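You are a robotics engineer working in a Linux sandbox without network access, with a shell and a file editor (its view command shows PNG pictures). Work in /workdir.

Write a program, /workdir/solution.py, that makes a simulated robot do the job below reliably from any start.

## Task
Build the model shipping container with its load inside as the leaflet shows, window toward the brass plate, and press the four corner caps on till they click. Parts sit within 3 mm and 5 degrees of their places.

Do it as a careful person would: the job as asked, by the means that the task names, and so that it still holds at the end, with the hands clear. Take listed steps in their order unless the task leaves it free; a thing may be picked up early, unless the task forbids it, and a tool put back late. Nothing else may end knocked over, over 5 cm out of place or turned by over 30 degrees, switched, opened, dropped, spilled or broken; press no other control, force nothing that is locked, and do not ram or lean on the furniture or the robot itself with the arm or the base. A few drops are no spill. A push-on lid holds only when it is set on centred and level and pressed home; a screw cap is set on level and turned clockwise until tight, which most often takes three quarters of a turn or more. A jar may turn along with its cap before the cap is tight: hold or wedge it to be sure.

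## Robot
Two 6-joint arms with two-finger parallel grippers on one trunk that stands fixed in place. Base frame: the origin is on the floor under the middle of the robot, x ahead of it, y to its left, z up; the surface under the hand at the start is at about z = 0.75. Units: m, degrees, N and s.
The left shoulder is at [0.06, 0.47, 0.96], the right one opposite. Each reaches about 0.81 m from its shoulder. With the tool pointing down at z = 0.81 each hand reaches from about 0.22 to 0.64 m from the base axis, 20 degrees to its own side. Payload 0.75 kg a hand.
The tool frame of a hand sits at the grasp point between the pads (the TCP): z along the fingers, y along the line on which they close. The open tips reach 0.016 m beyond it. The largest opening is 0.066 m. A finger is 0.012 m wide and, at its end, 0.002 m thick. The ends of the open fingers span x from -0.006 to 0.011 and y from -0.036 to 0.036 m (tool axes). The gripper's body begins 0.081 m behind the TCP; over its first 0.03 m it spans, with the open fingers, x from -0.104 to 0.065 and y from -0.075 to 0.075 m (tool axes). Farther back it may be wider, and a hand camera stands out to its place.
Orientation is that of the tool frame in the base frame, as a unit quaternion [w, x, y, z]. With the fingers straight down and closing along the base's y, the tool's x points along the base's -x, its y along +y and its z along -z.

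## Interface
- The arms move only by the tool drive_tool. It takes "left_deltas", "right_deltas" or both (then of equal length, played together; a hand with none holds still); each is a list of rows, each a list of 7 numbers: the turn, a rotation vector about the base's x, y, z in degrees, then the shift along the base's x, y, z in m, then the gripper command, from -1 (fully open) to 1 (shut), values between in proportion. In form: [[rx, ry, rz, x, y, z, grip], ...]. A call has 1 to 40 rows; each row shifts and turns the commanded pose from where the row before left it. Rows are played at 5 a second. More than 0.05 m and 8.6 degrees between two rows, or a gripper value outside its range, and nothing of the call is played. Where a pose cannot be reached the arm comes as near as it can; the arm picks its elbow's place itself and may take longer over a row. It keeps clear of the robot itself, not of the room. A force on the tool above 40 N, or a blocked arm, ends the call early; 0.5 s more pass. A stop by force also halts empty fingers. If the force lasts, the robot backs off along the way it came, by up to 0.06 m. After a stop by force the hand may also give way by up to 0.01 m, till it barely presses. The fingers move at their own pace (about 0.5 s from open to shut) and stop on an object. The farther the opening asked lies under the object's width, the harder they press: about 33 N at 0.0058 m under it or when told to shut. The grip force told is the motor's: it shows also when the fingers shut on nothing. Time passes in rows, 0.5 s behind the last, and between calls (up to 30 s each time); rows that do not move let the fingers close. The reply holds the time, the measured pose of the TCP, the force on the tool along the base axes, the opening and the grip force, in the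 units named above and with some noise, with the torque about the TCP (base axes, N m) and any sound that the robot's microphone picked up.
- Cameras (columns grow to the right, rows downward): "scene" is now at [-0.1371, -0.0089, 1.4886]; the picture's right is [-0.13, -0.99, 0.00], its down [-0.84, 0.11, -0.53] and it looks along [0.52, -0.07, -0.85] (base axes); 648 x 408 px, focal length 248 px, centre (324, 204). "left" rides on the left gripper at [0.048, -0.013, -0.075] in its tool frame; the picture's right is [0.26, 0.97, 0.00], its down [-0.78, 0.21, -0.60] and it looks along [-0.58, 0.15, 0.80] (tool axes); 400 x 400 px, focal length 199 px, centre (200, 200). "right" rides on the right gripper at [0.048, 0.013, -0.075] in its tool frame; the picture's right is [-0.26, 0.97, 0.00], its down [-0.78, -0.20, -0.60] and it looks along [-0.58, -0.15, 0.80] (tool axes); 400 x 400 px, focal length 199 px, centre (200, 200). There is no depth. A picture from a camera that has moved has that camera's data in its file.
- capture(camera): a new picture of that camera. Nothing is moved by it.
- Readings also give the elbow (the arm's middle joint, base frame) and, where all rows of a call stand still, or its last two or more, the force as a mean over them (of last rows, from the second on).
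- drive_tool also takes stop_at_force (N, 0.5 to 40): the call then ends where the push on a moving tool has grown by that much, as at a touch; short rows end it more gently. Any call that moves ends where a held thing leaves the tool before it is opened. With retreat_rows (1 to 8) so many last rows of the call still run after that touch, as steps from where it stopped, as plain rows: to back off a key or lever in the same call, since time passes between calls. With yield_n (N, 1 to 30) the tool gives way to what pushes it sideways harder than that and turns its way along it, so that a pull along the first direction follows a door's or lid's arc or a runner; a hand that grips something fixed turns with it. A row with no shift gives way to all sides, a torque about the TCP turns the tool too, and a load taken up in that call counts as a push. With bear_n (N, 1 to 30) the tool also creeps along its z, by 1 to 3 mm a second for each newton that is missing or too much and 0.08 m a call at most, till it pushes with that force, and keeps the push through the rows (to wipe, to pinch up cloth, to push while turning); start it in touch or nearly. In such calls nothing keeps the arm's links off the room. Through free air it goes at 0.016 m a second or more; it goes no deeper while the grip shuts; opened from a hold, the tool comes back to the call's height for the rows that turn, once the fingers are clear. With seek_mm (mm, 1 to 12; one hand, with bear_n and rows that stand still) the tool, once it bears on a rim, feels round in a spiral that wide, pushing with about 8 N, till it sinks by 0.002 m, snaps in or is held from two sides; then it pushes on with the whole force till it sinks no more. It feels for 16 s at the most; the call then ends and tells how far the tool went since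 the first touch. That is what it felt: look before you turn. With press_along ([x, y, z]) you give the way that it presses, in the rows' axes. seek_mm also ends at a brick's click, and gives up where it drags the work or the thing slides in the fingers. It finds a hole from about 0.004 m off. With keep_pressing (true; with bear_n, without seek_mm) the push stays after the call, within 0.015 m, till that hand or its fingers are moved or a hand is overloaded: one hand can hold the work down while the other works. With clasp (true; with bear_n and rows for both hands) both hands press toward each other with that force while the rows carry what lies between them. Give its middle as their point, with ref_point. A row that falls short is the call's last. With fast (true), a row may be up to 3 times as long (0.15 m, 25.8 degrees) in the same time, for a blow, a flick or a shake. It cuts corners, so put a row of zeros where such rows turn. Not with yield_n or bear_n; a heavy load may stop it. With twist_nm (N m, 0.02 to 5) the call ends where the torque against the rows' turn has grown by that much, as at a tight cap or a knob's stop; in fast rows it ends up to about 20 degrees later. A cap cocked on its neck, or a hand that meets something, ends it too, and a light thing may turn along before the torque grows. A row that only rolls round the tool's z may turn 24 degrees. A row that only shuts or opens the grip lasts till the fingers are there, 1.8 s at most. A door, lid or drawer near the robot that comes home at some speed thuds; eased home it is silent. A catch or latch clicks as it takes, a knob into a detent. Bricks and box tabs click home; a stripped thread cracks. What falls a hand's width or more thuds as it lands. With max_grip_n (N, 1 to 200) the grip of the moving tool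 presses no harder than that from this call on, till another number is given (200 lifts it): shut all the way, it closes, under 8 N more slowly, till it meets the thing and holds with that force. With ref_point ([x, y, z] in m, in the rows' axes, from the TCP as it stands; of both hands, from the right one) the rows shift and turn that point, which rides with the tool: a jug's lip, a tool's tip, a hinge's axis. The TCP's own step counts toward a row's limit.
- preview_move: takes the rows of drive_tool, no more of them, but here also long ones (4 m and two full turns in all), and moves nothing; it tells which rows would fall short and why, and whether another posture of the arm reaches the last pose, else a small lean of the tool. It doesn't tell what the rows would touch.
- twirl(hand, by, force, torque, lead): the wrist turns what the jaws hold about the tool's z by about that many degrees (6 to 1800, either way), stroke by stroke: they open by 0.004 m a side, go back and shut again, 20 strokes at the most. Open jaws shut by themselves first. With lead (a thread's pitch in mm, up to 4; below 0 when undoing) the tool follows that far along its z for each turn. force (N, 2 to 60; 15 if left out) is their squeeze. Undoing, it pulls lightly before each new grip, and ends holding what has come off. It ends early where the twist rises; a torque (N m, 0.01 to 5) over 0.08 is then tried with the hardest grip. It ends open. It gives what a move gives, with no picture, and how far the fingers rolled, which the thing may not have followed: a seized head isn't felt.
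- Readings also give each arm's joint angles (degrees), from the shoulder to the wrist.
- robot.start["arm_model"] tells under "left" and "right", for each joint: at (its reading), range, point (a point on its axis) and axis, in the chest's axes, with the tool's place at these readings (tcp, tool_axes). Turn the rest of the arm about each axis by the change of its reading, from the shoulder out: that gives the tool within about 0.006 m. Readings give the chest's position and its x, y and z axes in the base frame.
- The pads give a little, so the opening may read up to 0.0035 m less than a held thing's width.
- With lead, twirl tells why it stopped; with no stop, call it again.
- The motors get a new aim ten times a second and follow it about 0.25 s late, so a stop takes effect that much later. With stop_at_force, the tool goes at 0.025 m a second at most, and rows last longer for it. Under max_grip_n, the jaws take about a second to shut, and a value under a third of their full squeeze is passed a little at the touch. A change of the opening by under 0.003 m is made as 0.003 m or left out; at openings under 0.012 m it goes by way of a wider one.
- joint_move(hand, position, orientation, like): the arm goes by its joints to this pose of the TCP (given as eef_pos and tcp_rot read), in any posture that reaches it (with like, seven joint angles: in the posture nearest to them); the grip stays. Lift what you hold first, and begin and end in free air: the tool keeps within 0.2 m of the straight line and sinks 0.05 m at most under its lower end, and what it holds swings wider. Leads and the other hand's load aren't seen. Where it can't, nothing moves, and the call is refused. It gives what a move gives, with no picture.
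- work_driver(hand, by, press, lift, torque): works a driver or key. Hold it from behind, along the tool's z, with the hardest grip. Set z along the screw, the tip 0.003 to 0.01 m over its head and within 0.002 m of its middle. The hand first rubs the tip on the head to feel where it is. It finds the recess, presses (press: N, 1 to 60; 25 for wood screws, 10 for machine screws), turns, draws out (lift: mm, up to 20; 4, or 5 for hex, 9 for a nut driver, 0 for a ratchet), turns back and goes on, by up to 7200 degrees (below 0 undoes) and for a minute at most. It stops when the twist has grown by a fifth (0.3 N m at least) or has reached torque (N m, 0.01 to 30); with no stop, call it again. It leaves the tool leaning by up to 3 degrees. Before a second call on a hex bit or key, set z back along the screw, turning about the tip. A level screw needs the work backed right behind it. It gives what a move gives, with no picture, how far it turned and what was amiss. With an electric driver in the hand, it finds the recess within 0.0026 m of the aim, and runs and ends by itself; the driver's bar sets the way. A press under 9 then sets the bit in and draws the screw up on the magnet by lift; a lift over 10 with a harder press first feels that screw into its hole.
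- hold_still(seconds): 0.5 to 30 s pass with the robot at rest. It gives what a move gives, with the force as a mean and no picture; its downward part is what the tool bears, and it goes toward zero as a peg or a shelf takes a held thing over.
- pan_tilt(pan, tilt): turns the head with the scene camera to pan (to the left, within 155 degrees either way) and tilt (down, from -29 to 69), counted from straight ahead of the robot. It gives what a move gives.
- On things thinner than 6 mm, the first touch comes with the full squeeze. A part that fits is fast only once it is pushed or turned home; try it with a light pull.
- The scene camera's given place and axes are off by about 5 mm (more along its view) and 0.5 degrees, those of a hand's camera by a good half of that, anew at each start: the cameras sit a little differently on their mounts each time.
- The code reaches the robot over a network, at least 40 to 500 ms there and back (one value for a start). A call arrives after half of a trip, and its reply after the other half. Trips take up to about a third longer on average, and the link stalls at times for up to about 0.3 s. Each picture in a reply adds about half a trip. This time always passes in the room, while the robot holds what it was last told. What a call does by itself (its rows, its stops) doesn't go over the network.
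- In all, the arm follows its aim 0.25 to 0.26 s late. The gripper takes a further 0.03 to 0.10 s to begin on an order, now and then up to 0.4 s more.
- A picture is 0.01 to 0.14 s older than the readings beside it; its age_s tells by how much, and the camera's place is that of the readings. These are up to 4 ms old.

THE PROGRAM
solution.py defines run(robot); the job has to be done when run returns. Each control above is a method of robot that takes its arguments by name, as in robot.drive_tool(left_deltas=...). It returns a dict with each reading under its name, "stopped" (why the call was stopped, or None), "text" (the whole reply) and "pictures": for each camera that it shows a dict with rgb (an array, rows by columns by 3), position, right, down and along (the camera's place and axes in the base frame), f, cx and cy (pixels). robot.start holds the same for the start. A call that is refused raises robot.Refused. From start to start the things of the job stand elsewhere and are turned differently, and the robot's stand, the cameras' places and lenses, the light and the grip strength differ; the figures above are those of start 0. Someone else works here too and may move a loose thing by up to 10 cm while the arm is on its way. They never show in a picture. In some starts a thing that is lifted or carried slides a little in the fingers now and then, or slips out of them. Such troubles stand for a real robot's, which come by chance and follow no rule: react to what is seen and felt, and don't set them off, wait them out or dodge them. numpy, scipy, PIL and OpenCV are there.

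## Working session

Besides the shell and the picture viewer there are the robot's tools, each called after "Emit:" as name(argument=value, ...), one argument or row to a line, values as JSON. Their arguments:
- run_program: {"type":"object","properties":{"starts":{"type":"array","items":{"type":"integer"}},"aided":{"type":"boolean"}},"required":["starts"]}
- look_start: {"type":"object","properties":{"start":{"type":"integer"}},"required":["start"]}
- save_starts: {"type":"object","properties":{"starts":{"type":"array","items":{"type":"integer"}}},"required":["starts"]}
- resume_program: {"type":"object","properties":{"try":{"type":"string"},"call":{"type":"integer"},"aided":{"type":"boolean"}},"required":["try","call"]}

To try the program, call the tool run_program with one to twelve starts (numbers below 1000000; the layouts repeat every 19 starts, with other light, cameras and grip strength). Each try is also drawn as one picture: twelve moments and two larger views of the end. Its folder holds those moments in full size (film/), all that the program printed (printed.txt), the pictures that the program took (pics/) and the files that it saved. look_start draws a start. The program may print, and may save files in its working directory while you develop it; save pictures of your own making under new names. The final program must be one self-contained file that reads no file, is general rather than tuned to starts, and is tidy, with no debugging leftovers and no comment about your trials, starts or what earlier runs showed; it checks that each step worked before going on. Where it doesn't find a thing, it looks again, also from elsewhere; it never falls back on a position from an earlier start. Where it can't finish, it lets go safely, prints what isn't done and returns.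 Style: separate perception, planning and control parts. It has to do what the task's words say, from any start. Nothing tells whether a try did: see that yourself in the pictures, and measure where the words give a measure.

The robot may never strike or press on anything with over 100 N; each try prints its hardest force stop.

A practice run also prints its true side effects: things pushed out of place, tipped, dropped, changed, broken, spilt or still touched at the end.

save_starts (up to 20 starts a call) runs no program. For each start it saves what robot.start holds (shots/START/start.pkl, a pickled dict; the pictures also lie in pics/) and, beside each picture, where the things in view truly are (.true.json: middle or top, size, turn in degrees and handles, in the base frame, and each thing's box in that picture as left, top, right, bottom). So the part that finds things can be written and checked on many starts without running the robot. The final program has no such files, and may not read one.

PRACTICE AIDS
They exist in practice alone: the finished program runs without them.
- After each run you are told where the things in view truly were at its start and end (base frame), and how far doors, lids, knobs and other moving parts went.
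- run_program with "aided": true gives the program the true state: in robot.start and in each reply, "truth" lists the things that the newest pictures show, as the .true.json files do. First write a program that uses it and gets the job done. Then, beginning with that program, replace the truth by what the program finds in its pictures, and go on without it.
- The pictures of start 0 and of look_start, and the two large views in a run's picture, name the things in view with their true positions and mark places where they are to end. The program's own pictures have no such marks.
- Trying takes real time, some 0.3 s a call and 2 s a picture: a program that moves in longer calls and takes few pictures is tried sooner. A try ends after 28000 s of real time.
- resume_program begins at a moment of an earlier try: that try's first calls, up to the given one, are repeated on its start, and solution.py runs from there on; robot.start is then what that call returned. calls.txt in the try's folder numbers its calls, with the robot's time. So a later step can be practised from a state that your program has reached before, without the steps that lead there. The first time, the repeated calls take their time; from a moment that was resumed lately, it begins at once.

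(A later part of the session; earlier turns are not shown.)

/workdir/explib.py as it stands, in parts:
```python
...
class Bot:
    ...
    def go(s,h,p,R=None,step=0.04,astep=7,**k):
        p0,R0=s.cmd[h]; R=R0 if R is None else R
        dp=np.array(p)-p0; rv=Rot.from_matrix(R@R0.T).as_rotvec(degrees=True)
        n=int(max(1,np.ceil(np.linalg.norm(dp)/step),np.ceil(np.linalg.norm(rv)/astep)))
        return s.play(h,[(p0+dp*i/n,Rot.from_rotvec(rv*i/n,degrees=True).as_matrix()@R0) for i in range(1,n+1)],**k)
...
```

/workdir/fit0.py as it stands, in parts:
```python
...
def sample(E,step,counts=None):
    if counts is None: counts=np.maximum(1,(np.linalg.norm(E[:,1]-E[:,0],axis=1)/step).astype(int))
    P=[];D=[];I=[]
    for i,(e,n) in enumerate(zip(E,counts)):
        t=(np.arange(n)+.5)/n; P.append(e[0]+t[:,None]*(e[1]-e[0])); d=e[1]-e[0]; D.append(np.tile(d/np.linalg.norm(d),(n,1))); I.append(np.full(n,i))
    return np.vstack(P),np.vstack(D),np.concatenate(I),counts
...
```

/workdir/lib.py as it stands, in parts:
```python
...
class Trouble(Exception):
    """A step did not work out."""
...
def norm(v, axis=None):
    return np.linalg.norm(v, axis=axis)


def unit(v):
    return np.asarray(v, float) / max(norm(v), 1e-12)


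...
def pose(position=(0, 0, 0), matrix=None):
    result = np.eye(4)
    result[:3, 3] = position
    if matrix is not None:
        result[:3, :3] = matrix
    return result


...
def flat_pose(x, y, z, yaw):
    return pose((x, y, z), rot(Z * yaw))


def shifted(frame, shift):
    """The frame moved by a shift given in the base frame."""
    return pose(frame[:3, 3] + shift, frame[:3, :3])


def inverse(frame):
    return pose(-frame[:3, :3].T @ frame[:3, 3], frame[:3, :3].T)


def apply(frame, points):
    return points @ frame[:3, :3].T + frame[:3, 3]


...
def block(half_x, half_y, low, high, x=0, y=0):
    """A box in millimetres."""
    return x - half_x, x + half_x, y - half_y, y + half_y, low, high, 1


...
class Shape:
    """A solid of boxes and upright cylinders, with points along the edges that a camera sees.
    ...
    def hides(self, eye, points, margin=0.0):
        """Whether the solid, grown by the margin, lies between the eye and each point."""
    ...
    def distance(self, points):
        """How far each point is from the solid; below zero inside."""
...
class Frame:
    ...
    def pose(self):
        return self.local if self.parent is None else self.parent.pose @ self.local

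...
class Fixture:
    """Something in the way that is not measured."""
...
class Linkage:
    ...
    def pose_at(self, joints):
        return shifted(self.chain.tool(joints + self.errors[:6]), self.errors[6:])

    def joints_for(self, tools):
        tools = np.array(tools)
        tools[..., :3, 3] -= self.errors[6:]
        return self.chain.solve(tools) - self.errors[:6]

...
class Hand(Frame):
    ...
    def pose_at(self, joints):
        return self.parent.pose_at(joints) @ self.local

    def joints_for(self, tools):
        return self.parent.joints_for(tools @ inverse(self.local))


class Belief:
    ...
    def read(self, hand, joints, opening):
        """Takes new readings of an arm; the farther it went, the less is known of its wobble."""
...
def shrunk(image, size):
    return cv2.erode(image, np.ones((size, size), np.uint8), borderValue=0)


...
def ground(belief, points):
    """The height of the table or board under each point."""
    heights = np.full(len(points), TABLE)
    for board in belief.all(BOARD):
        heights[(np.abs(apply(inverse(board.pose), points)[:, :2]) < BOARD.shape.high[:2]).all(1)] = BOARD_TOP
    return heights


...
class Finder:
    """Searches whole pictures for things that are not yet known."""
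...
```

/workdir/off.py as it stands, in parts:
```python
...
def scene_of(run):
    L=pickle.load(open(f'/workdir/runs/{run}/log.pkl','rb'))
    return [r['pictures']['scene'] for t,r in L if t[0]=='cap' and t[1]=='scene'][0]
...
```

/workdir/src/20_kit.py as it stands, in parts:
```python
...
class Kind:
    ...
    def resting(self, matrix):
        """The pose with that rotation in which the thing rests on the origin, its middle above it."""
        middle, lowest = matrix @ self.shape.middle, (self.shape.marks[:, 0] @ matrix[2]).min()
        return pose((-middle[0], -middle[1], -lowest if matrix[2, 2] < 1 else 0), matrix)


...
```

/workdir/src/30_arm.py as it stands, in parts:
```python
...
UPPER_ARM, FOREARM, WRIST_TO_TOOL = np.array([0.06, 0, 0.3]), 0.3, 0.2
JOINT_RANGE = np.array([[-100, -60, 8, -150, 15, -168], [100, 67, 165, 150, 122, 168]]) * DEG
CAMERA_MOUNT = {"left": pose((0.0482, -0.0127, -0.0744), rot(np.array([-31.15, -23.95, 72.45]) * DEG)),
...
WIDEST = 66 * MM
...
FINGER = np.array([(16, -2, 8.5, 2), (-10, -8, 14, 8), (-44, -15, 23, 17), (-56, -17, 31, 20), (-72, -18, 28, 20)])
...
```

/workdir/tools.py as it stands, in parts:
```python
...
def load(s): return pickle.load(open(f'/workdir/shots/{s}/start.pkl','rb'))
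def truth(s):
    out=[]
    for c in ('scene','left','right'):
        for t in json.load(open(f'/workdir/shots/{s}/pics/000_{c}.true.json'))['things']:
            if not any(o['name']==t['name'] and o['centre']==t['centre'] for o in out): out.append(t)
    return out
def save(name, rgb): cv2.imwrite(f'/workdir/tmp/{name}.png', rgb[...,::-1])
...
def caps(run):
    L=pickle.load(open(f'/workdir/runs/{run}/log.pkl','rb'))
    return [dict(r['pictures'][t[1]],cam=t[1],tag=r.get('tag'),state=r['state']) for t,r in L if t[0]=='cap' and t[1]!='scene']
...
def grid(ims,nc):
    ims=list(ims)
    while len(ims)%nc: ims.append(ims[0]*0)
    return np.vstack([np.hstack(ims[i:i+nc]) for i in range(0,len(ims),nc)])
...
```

View /workdir/tmp/a.png

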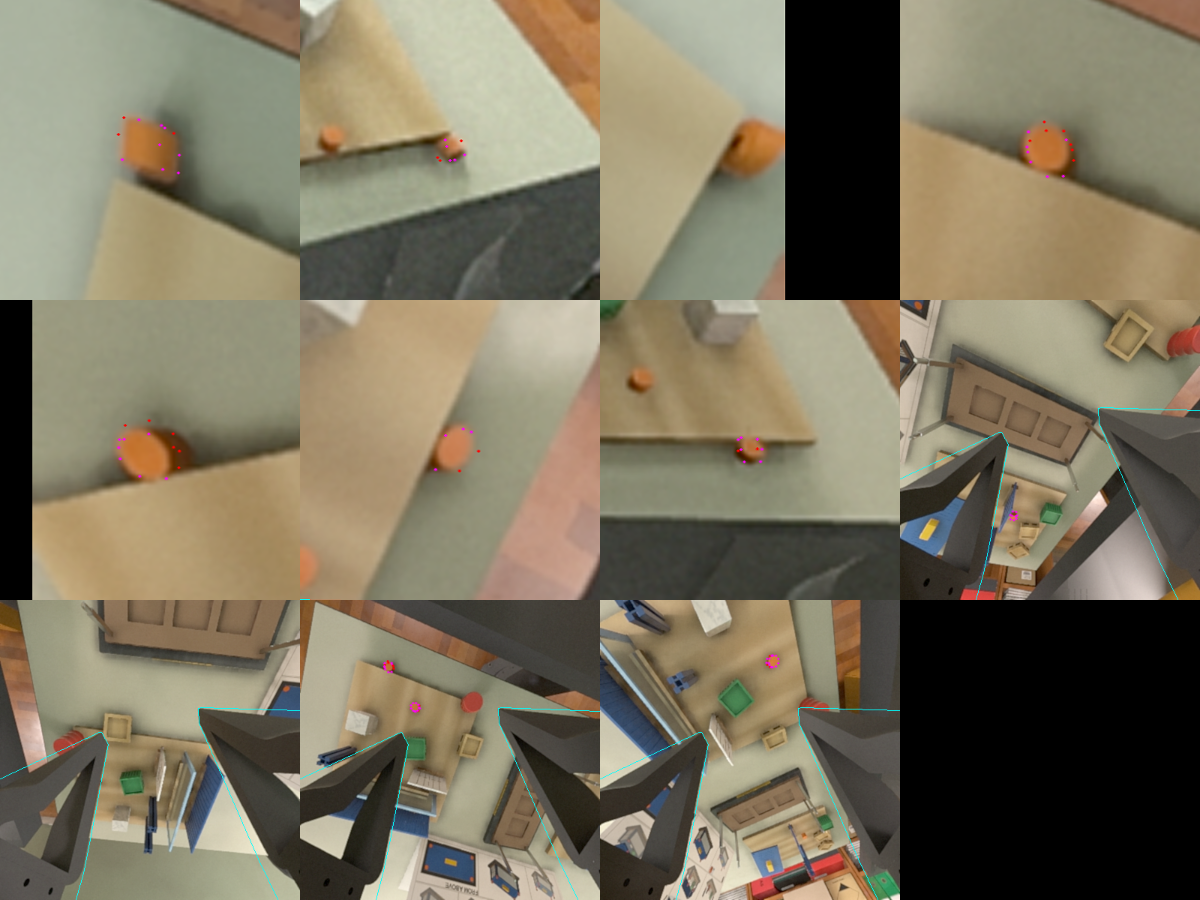

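```bash
cd /workdir && cat > c1.py <<'E'
from off import *
import sys
s=int(sys.argv[1]); C=caps(f'009_start{s}'); sc=scene_of(f'009_start{s}')
idx=list(map(int,sys.argv[2:]))
g=grid([gam(C[i]['rgb'],.8) for i in idx],4)
save('a',np.vstack([g,cv2.resize(gam(sc['rgb'][140:290,170:570],.8),(1600,600),interpolation=cv2.INTER_CUBIC)]))
E
python c1.py 6 11 12 16 17 18 19 6 7
```

```text
(no output)
```

View /workdir/tmp/a.png

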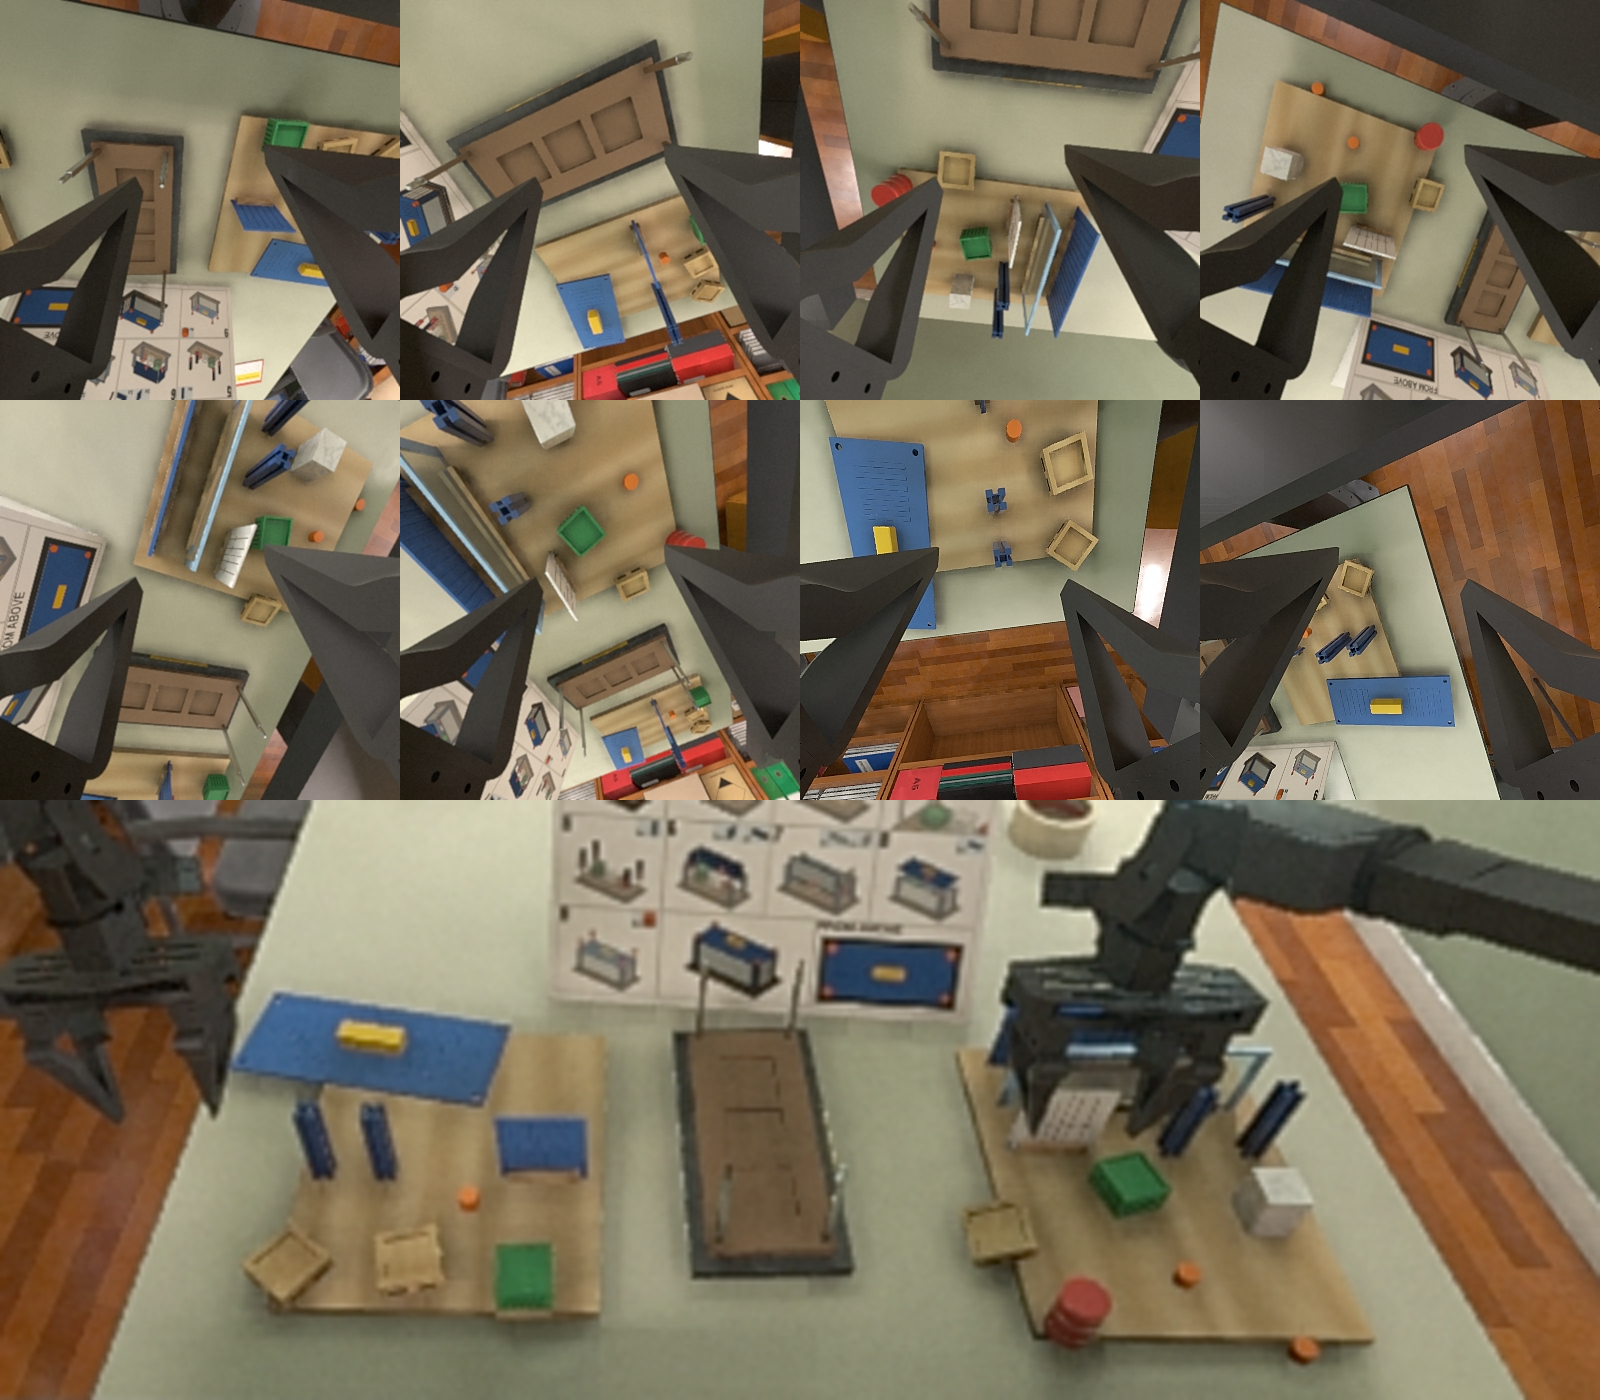

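```bash
cd /workdir && python - <<'E'
from off import *
s=6; C=caps(f'009_start{s}'); sc=scene_of(f'009_start{s}'); st=load(6)['pictures']
g=grid([gam(C[i]['rgb'],.8) for i in (0,1,3,4,10,13,14,15)],4)
save('a',np.vstack([g,cv2.resize(gam(sc['rgb'][20:330],.8),(1600,765),interpolation=cv2.INTER_CUBIC)]))
E
```

```text
(no output)
```

View /workdir/tmp/a.png

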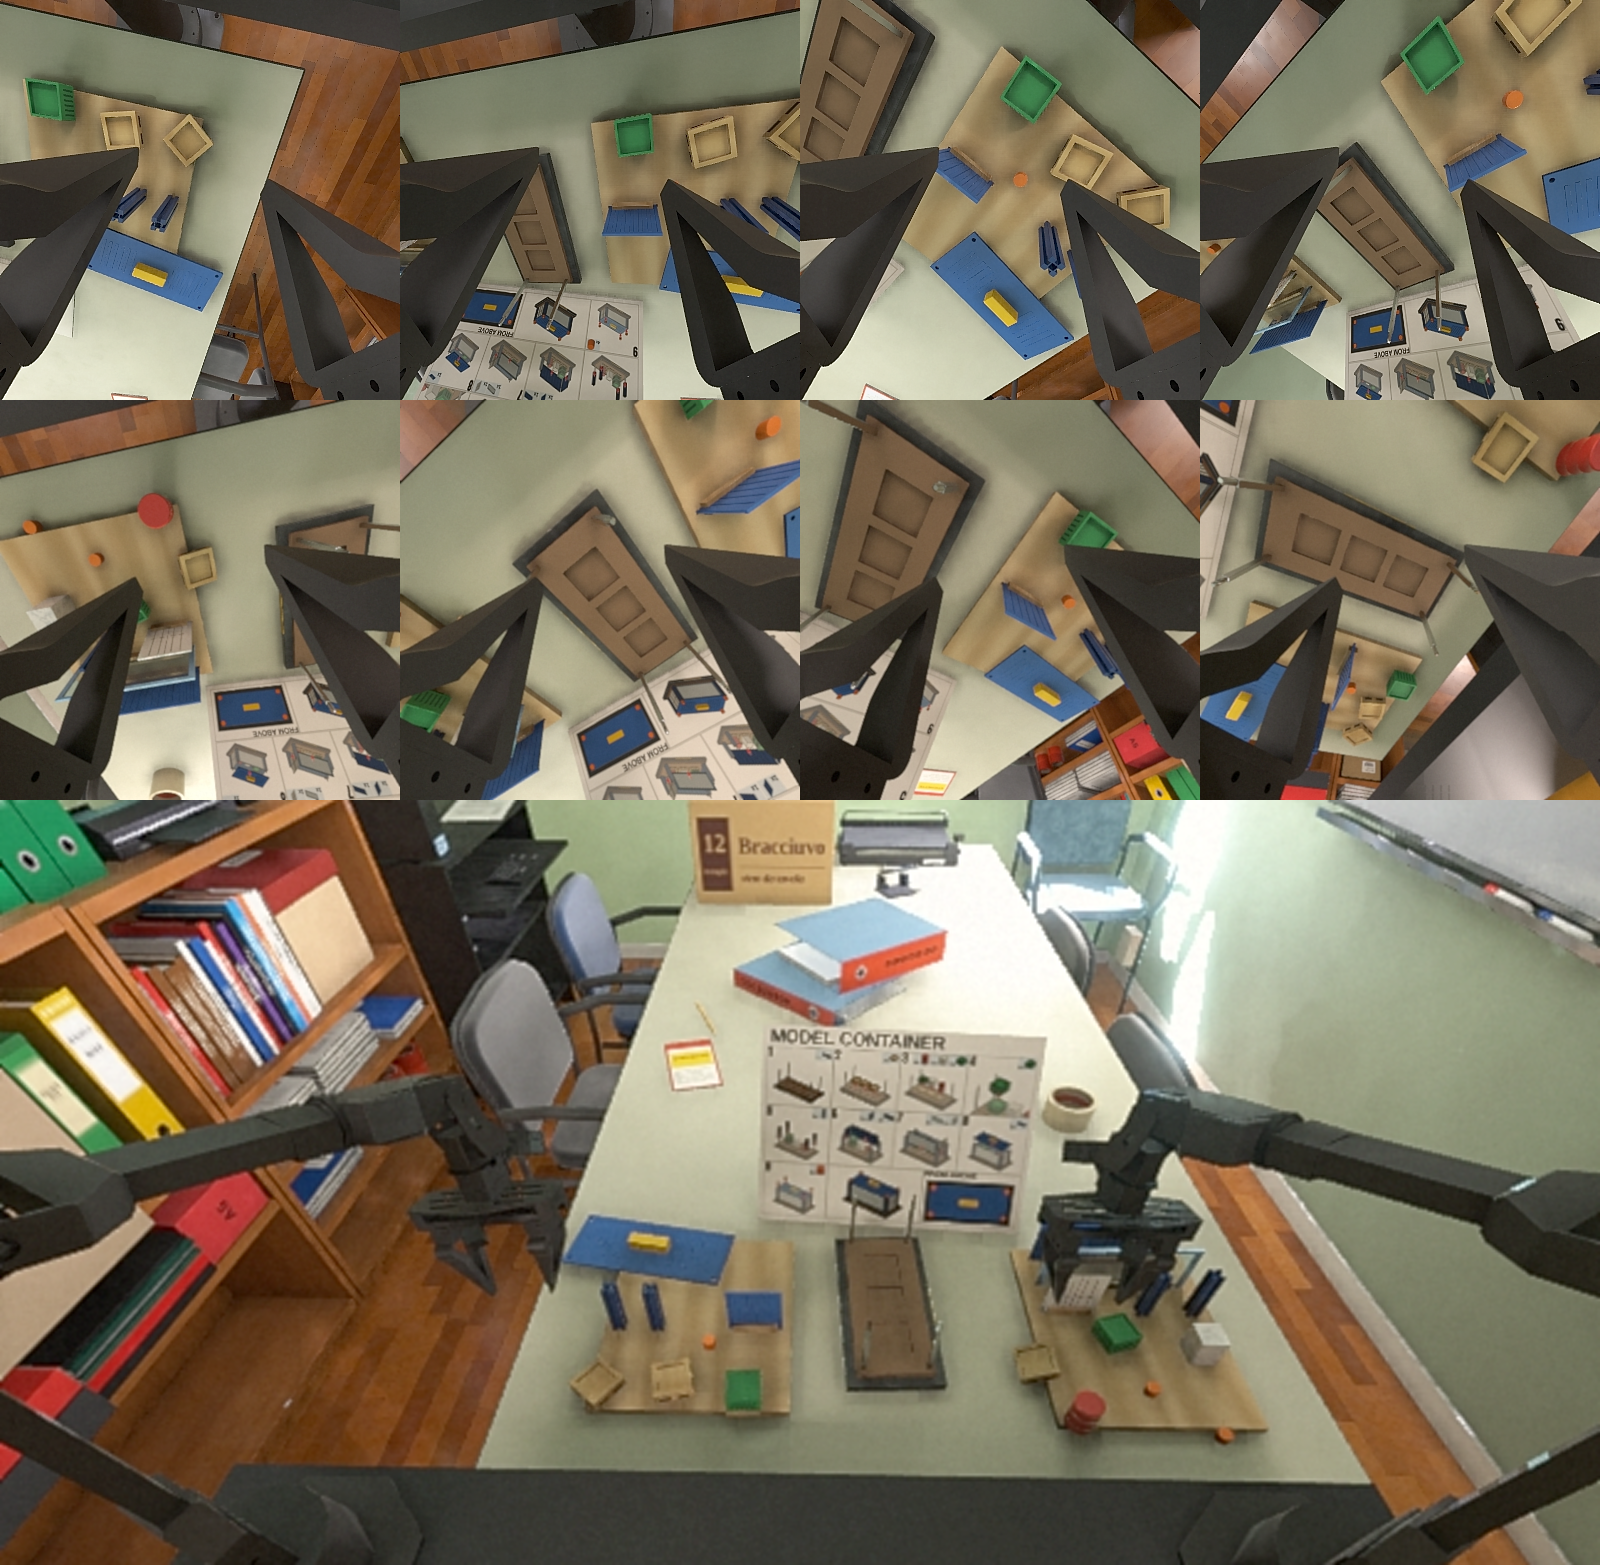

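Emit:
save_starts(
  starts=[25,44],
)

```text
shots/25: start.pkl, pics/000_scene.true.json, pics/000_right.true.json, pics/000_left.true.json
shots/44: start.pkl, pics/000_scene.true.json, pics/000_right.true.json, pics/000_left.true.json
```

```bash
cd /workdir && sleep 5; python - <<'E'
from off import *
ims=[]
for s in (6,25,44):
    st=load(s)['pictures']; ims.append(np.hstack([cv2.resize(gam(st['scene']['rgb'][110:310,200:560],.8),(900,500),interpolation=cv2.INTER_CUBIC),cv2.resize(gam(st['right']['rgb'],.8),(500,500))]))
    print(s,[(t['name'][:12],t['centre'],t['tilt']) for t in truth(s) if t['centre'][1]<-.2 and t['centre'][0]<.42])
save('a',np.vstack(ims))
E
```

```text
6 [('model pallet', [0.367, -0.31, 0.766], 21), ('model fruit ', [0.406, -0.423, 0.778], 0), ('model marble', [0.388, -0.532, 0.785], 0), ('model drum', [0.282, -0.344, 0.786], 0)]
25 [('model pallet', [0.367, -0.31, 0.766], 21), ('model fruit ', [0.406, -0.423, 0.778], 0), ('model marble', [0.388, -0.532, 0.785], 0), ('model drum', [0.282, -0.344, 0.786], 0)]
44 [('model pallet', [0.367, -0.31, 0.766], 21), ('model fruit ', [0.406, -0.423, 0.778], 0), ('model marble', [0.388, -0.532, 0.785], 0), ('model drum', [0.282, -0.344, 0.786], 0)]
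```

View /workdir/tmp/a.png

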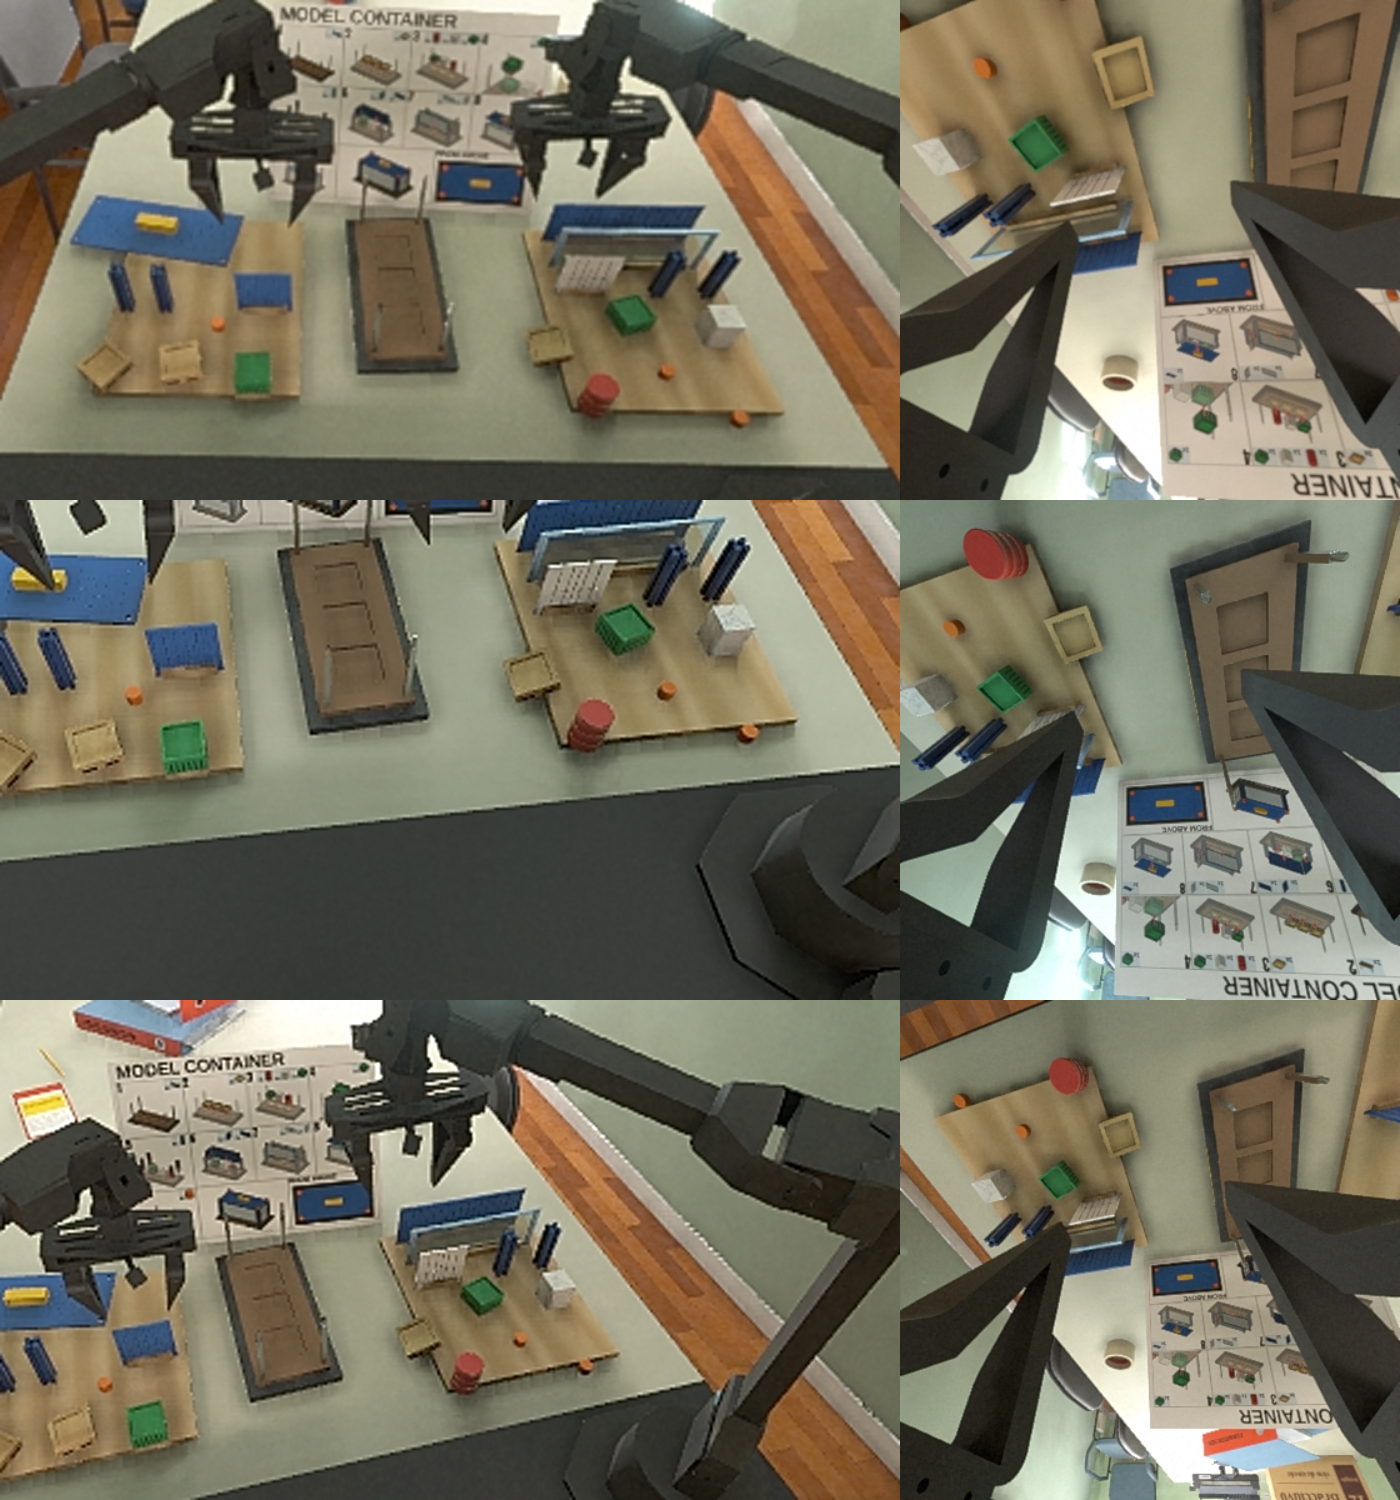

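```bash
cd /workdir
cat > src/70_space.py <<'E'


# ======================================================================================
# Planning: free space and paths
# ======================================================================================

DOWN = np.diag([-1.0, 1.0, -1.0])
STAND = Fixture(Shape([block(250, 700, 830, 925, -70, 0)]), np.eye(4))


def hand_balls(hand, opening):
    """Balls (middle and radius) that fill the fingers and, with some room to spare, the gripper."""
    side, balls = hand.parent.chain.side, []
    for z in (15, 11, 6, 0, -7, -15, -25, -36, -48, -62):
        low, high, thickness = (np.interp(-z, -FINGER[:, 0], FINGER[:, column]) for column in (1, 2, 3))
        radius = thickness / 2
        balls += [(x, sign * (opening / 2 / MM + radius), z, radius)
                  for x in np.linspace(low + 0.8 * radius, high - 0.8 * radius, 3) for sign in (-1, 1)]
    balls += [(2, y, -97, 25) for y in np.linspace(-58, 58, 7)]
    balls += [(0, 0, z, 45) for z in (-135, -175, -215)]
    balls += [(55, -15 * side, -84, 19), (45, 0, -105, 24), (-45, 0, -115, 24)]
    balls += [ball for sign in (-1, 1) for ball in ((-80, 8 * sign, -108, 27), (-96, 15 * sign, -93, 13))]
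    return np.array(balls) * MM


def load_balls(thing):
    """Balls that fill a held thing's box, in the tool's frame."""
    low, high = thing.shape.low, thing.shape.high
    radius = np.clip((high - low).min() / 2, 6 * MM, 10 * MM)
    axes = [np.linspace(a + min(radius, (b - a) / 2) * 0.7, b - min(radius, (b - a) / 2) * 0.7,
                        int((b - a) / (1.8 * radius)) + 2) for a, b in zip(low, high)]
    points = apply(thing.local, np.array(list(itertools.product(*axes))))
    return np.c_[points, np.full(len(points), radius)]


def strain(joints):
    """A cost that grows as joints near their limits or the arm is stretched; infinite beyond."""
    room = np.minimum(joints - JOINT_RANGE[0], JOINT_RANGE[1] - joints) / DEG
    cost = (np.maximum(1 - room / 14, 0) ** 2).sum(-1) + 1.5 * np.maximum(1 - room[..., 2] / 26, 0) ** 2
    return np.where((room > 0).all(-1), cost, np.inf)


class Space:
    """Where a hand can go."""

    FAR = 30 * MM

    def __init__(self, belief):
        self.belief = belief

    def gaps(self, tools, balls, skip=()):
        """For each tool pose, how near the balls come to anything, up to FAR."""
        points = np.einsum("nij,bj->nbi", tools[:, :3, :3], balls[:, :3]) + tools[:, None, :3, 3]
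        gaps = np.minimum(points[..., 2] - balls[:, 3] - TABLE, self.FAR)
        extent = (norm(balls[:, :3], 1) + balls[:, 3]).max() + self.FAR
        for body in self.belief.things + self.belief.fixtures + [STAND]:
            if body in skip or isinstance(getattr(body, "parent", None), Hand):
                continue
            back, solid = inverse(body.pose), body.solid
            near = np.flatnonzero(norm(apply(back, tools[:, :3, 3]) - solid.middle, 1) < solid.radius + extent)
            local = apply(back, points[near])
            rows, columns = np.nonzero(np.maximum(solid.low - local, local - solid.high).max(2) - balls[:, 3] < gaps[near])
            gaps[near[rows], columns] = np.minimum(gaps[near[rows], columns],
                                                   solid.distance(local[rows, columns]) - balls[columns, 3])
        return gaps.min(1)

    def balls(self, hand):
        loads = [load_balls(thing) for thing in self.belief.things if thing.parent is hand]
        return np.vstack([hand_balls(hand, hand.opening)] + loads)

    @staticmethod
    def raised(hand, joints, rise):
        """The joints with the tool so much higher, drawn in toward the shoulder as far as that needs."""
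        tool = shifted(hand.pose_at(joints), Z * rise)
        inward = unit((hand.parent.chain.shoulder - tool[:3, 3]) * (1, 1, 0))
        options = hand.joints_for(np.array([shifted(tool, inward * step) for step in np.arange(0, 0.15, 0.005)]))
        return options[np.argmax(options[:, 2] >= min(joints[2], 36 * DEG))]

    def route(self, hand, goal):
        """Joint angles between which the arm can go straight from where it is to the goal."""
        start, balls = hand.parent.joints, self.balls(hand)
        heights = np.array([hand.pose_at(joints)[2, 3] for joints in (start, goal)])
        best = -np.inf, None
        for level in (heights.min(), *(heights.max() + np.array([0, 0.025, 0.05, 0.08, 0.12, 0.16]))):
            lifts = [self.raised(hand, joints, level - height) if level > height + 5 * MM else joints
                     for joints, height in zip((start, goal), heights)]
            stops = np.array([start, *lifts, goal])
            path = np.vstack([np.linspace(a, b, int(np.abs(b - a) @ (50, 50, 40, 20, 20, 10)) + 2)
                              for a, b in zip(stops, stops[1:])])
            tools = np.array([hand.pose_at(joints) for joints in path])
            gaps = self.gaps(tools, balls)
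            gone = np.r_[0, np.cumsum(norm(np.diff(tools[:, :3, 3], axis=0), 1))]
            needed = np.minimum(np.minimum(gaps[0] + 0.15 * gone, gaps[-1] + 0.15 * (gone[-1] - gone)), 20 * MM)
            spare = (gaps - needed).min() if np.isfinite(strain(stops[1:])).all() else -np.inf
            best = max(best, (spare, stops[1:]), key=lambda item: item[0])
            if spare > -2 * MM:
                break
        if best[0] < -12 * MM:
            raise Trouble("the way is not free")
        return best[1]


class Viewer:
    """Chooses where to hold a hand's camera."""

    def __init__(self, space):
        self.space = space
        tilts = [np.eye(3)] + [rot(rot(Z * angle)[:, 0] * tilt * DEG)
                               for tilt in (20, 38) for angle in np.arange(8) * np.pi / 4]
        self.turns = np.array([pose(matrix=tilt @ rot(Z * angle) @ DOWN)
                               for tilt in tilts for angle in np.arange(12) * np.pi / 6])

    def choose(self, hand, sample, target, points, distances, eyes=(), room=25 * MM, haste=1.0, skip=()):
        """The joints that best show the points with the target ahead of the fingers.

        The sample is a picture of that camera. A view is worth less the more it is like one of the eyes'.
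        """
        tools = np.vstack([pose(target) @ self.turns @ pose((-18 * MM, 0, -distance)) for distance in distances])
        joints = hand.joints_for(tools)
        costs = 0.15 * strain(joints) + 0.1 * haste * np.abs(joints - hand.parent.joints) @ (1, 1, 1, 0.7, 0.7, 0.5)
        tools, joints, costs = (values[np.isfinite(costs)] for values in (tools, joints, costs))
        cameras = tools @ hand.camera.local
        rays = points - cameras[:, None, :3, 3]
        pixels = np.int32(sample.pixels(np.einsum("nji,npj->npi", cameras[:, :3, :3], rays))).clip(0, sample.size - 1)
        worth = shrunk(sample.free, 15)[pixels[..., 1], pixels[..., 0]] * np.minimum(1, (0.1 + min(distances)) / norm(rays, 2))
        for eye, shown in eyes:
            before = (points - eye) / norm(points - eye, 1)[:, None]
            alike = np.exp(((rays * before).sum(2) / norm(rays, 2) - 1) / 0.12)
            worth = worth * (1 - shown * (0.35 + 0.5 * alike))
        worth = worth / max(worth.mean(1).max(initial=0), 1e-6)
        order = np.argsort(costs - worth.mean(1))[:120]
        order = order[self.space.gaps(tools[order], self.space.balls(hand)) > room][:25]
        if not len(order):
            raise Trouble("there is no place to look from")
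        for index, body in itertools.product(order, self.space.belief.things):
            if body not in skip and body.parent is not hand and body.kind is not BOARD and norm(body.middle - target) < 0.25:
                back = inverse(body.pose)
                worth[index] *= ~body.shape.hides(apply(back, cameras[index, :3, 3]), apply(back, points), -MM)
        return joints[order[np.argmin(costs[order] - worth[order].mean(1))]]
E
cat > src/75_grasp.py <<'E'


# ======================================================================================
# Planning: grips, and how a part gets to its place
# ======================================================================================

class Grip:
    """A way to hold a part: closing along its y, leaning about that axis, more or less deep."""

    def __init__(self, kind, lean, shallow):
        matrix = rot(Y * lean) @ DOWN
        self.tool = pose(Z * kind.grip_height - matrix @ (3 * MM, 0, 10 * MM + shallow), matrix)
        self.cost = 0.5 * (min(abs(lean), 50 * DEG) / (25 * DEG)) ** 2 + shallow / (4 * MM)


class Station:
    """A pose where a part is taken up or put down, and how high it is lifted there."""

    def __init__(self, place, lift, turns, seat=False):
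        self.place, self.lift, self.turns, self.seat = place, lift, turns, seat


class Touch:
    """How a hand meets a part at a station: by which grip, with the part turned how, opened how wide."""

    def __init__(self, hand, grip, turn_about, opening, station):
        self.hand, self.grip, self.turn, self.opening, self.station = hand, grip, turn_about, opening, station

    def tool(self, place):
        return place @ self.turn @ self.grip.tool


def way_up(tools):
    """The direction nearest to straight up in which open fingers pass along a part."""
    up = Z - tools[..., :3, 1] * tools[..., 2:3, 1]
    return up / norm(up, -1)[..., None].clip(1e-6)


class Planner:
    """Finds grips that suit both ends of a move, by way of a free spot if there is none."""

    CLEAR = 40 * MM
    RELAY = 4.0

    def __init__(self, space):
        self.space, self.belief = space, space.belief

    def rate(self, hand, kind, grips, station, skip, roughly=False):
        """The cost of each grip at the station, with the best turn of the part and opening for it."""
        tools = station.place @ station.turns[:, None] @ np.array([grip.tool for grip in grips])
        costs = np.where((tools[..., 2, 2] < -0.55) & (np.abs(tools[..., 2, 1]) < 0.6), 0.0, np.inf)
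        open_ = np.isfinite(costs)
        tools, lifted = tools[open_], tools[open_]
        lifted[:, 2, 3] += station.lift
        joints = hand.joints_for(tools)
        cost = strain(joints) + strain(hand.joints_for(lifted)) + 0.1 * joints[:, 5] ** 2 + 0.3 * (1 + tools[:, 2, 2])
        openings = np.minimum(np.maximum(kind.width + np.array([14, 6]) * MM, (22 * MM, 14 * MM)), WIDEST)
        wide, left = np.zeros(len(tools), int), np.flatnonzero(np.isfinite(cost))
        steps = np.array([0] if roughly else [0, 0.2, 0.5, 1]) * max(station.lift, self.CLEAR)
        passing = np.repeat(tools[left, None], len(steps), 1)
        passing[..., :3, 3] += way_up(tools[left])[:, None] * steps[:, None]
        extras = []
        for opening in openings[int(roughly or station.seat):]:
            gaps = self.space.gaps(passing.reshape(-1, 4, 4), hand_balls(hand, opening), skip).reshape(-1, len(steps))
            extras.append(np.where(gaps.min(1) > 1 * MM, np.maximum(1 - gaps.min(1) / (5 * MM), 0) * 1.5, np.inf))
        extras = np.array(extras) + np.array([0, 0.7])[:len(extras), None]
        cost[left] += extras.min(0)
        wide[left] = extras.argmin(0) + 2 - len(extras)
        costs[open_], widths = cost, np.zeros(costs.shape)
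        widths[open_] = openings[wide]
        best, each = costs.argmin(0), np.arange(len(grips))
        return costs[best, each], [Touch(hand, grips[index], station.turns[best[index]], widths[best[index], index], station)
                                   for index in each]

    def table(self, thing, grips, station, roughly=False):
        """The costs and touches of all grips of both hands at a station."""
        rated = [self.rate(hand, thing.kind, grips, station, [thing], roughly) for hand in self.belief.hands.values()]
        return np.concatenate([costs for costs, _ in rated]), [touch for _, touches in rated for touch in touches]

    def spots(self, thing, avoid):
        """Free level spots to put a part down, well apart from each other."""
        area = Finder.AREA[::7].copy()
        area[:, 2] = ground(self.belief, area)
        reach = min(thing.shape.radius, 45 * MM) + 14 * MM
        ring = np.array([rot(Z * angle)[:, 0] * reach for angle in np.arange(8) * np.pi / 4])
        good = np.all([(ground(self.belief, area + step) == area[:, 2]) & self.belief.on_table(area + step)
                       for step in ring], 0)
        area = area[good & (area[:, 0] < 0.58)]
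        room = np.full(len(area), 0.1)
        for body in self.belief.things + self.belief.fixtures:
            if body is not thing and getattr(body, "kind", None) is not BOARD:
                room = np.minimum(room, body.solid.distance(apply(inverse(body.pose), area + Z * 8 * MM)))
        chosen = []
        for index in np.argsort(-room):
            if room[index] > reach and all(norm(area[index] - other) > 0.06 for other in chosen + avoid):
                chosen.append(area[index])
        return chosen[:24]

    def plan(self, thing, start, goal, avoid=()):
        """The touches at both ends of the next move of a part toward the goal, and the whole cost."""
        kind = thing.kind
        upright = abs(start.place[2, 2]) > 0.7 if len(kind.turns) > (kind.folds or 24) else start.place[2, 2] > 0.7
        leans = np.arange(-42, 43, 7) if upright else np.arange(-175, 181, 5)
        grips = [Grip(kind, lean * DEG, shallow * MM) for lean in leans for shallow in (0, 2.5)]
        own = np.tile([grip.cost for grip in grips], 2)
        (first, takes), (last, leaves) = self.table(thing, grips, start), self.table(thing, grips, goal)
        best = np.argmin(first + own + last)
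        direct = (first + own + last)[best]
        if direct < 1.5 * self.RELAY:
            return takes[best], leaves[best], direct
        stations = self.stopovers(thing, upright, list(avoid))
        costs = np.array([self.table(thing, grips, station, True)[0] + extra for station, extra in stations])
        checked = {}
        while len(stations):
            onward = (costs + own + last).min(1) + self.RELAY
            onward = np.minimum(onward, (costs + own + (costs + onward[:, None]).min(0)).min(1) + self.RELAY)
            totals = first + own + costs + onward[:, None]
            index, choice = np.unravel_index(totals.argmin(), totals.shape)
            if totals.min() >= direct:
                break
            if index in checked:
                return takes[choice], checked[index][choice], totals.min()
            exact, checked[index] = self.table(thing, grips, stations[index][0])
            costs[index] = exact + stations[index][1]
        if np.isfinite(direct):
            return takes[best], leaves[best], direct
        raise Trouble(f"no grip brings the {kind.name} to its place")

    def stopovers(self, thing, upright, avoid):
        """Stations on free spots, each with an extra cost."""
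        kind, stations = thing.kind, []
        lying = [] if upright or kind.folds else [90]
        for spot, tipped in itertools.product(self.spots(thing, avoid), [0] + lying):
            spin = 2 * np.pi if tipped or not upright else 2 * np.pi / kind.folds if kind.folds else 0.1
            for yaw, askew in itertools.product(np.arange(0, spin, np.pi / 4 if not upright else np.pi / 8),
                                                (0,) if upright or kind is POST else (-10, 0, 10)):
                turns = kind.turns if upright else kind.turns[np.abs(kind.turns[:, 1, 1]) > 0.999]
                place = flat_pose(*spot, yaw) @ kind.resting(rot(Y * (tipped + askew) * DEG))
                stations.append((Station(place, self.CLEAR, turns), abs(askew) / 10))
        return stations
E
python - <<'E'
p='/workdir/src/30_arm.py'; s=open(p).read()
s=s.replace("JOINT_RANGE = np.array([[-100, -60, 8, -150, 15, -168], [100, 67, 165, 150, 122, 168]]) * DEG","JOINT_RANGE = np.array([[-60, -60, 30, -150, 15, -170], [100, 67, 165, 150, 122, 170]]) * DEG")
open(p,'w').write(s)
E
python - <<'E'
import pickle
m=pickle.load(open('/workdir/shots/0/start.pkl','rb'))['arm_model']['left']
print(m)
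E
```

```text
{'at': [51.28, 13.03, 0.0, 77.13, -0.03, 90.85, 51.05], 'range': [[-175.0, 175.0], [-104.0, 70.0], [0.0, 0.0], [2.0, 178.0], [-175.0, 175.0], [-105.0, 126.0], [-175.0, 175.0]], 'point': [[0.06, 0.47, -0.048], [0.06, 0.47, 0.0], [0.06, 0.47, 0.0], [0.1386, 0.372, 0.2789], [0.2637, 0.2159, 0.2783], [0.3263, 0.1379, 0.2781], [0.3252, 0.1394, 0.1733]], 'axis': [[0.0, 0.0, -1.0], [0.7802, 0.6256, 0.0], [0.0, 0.0, 0.0], [0.7802, 0.6256, 0.0], [-0.6256, 0.7802, 0.0027], [0.7802, 0.6256, 0.0005], [0.0106, -0.014, 0.9998]], 'slides': [False, False, False, False, False, False, False], 'tcp': [0.3242, 0.1407, 0.0783], 'tool_axes': [[-0.9999, 0.0031, 0.0098], [0.0032, 0.9999, 0.014], [-0.0098, 0.014, -0.9999]]}
```

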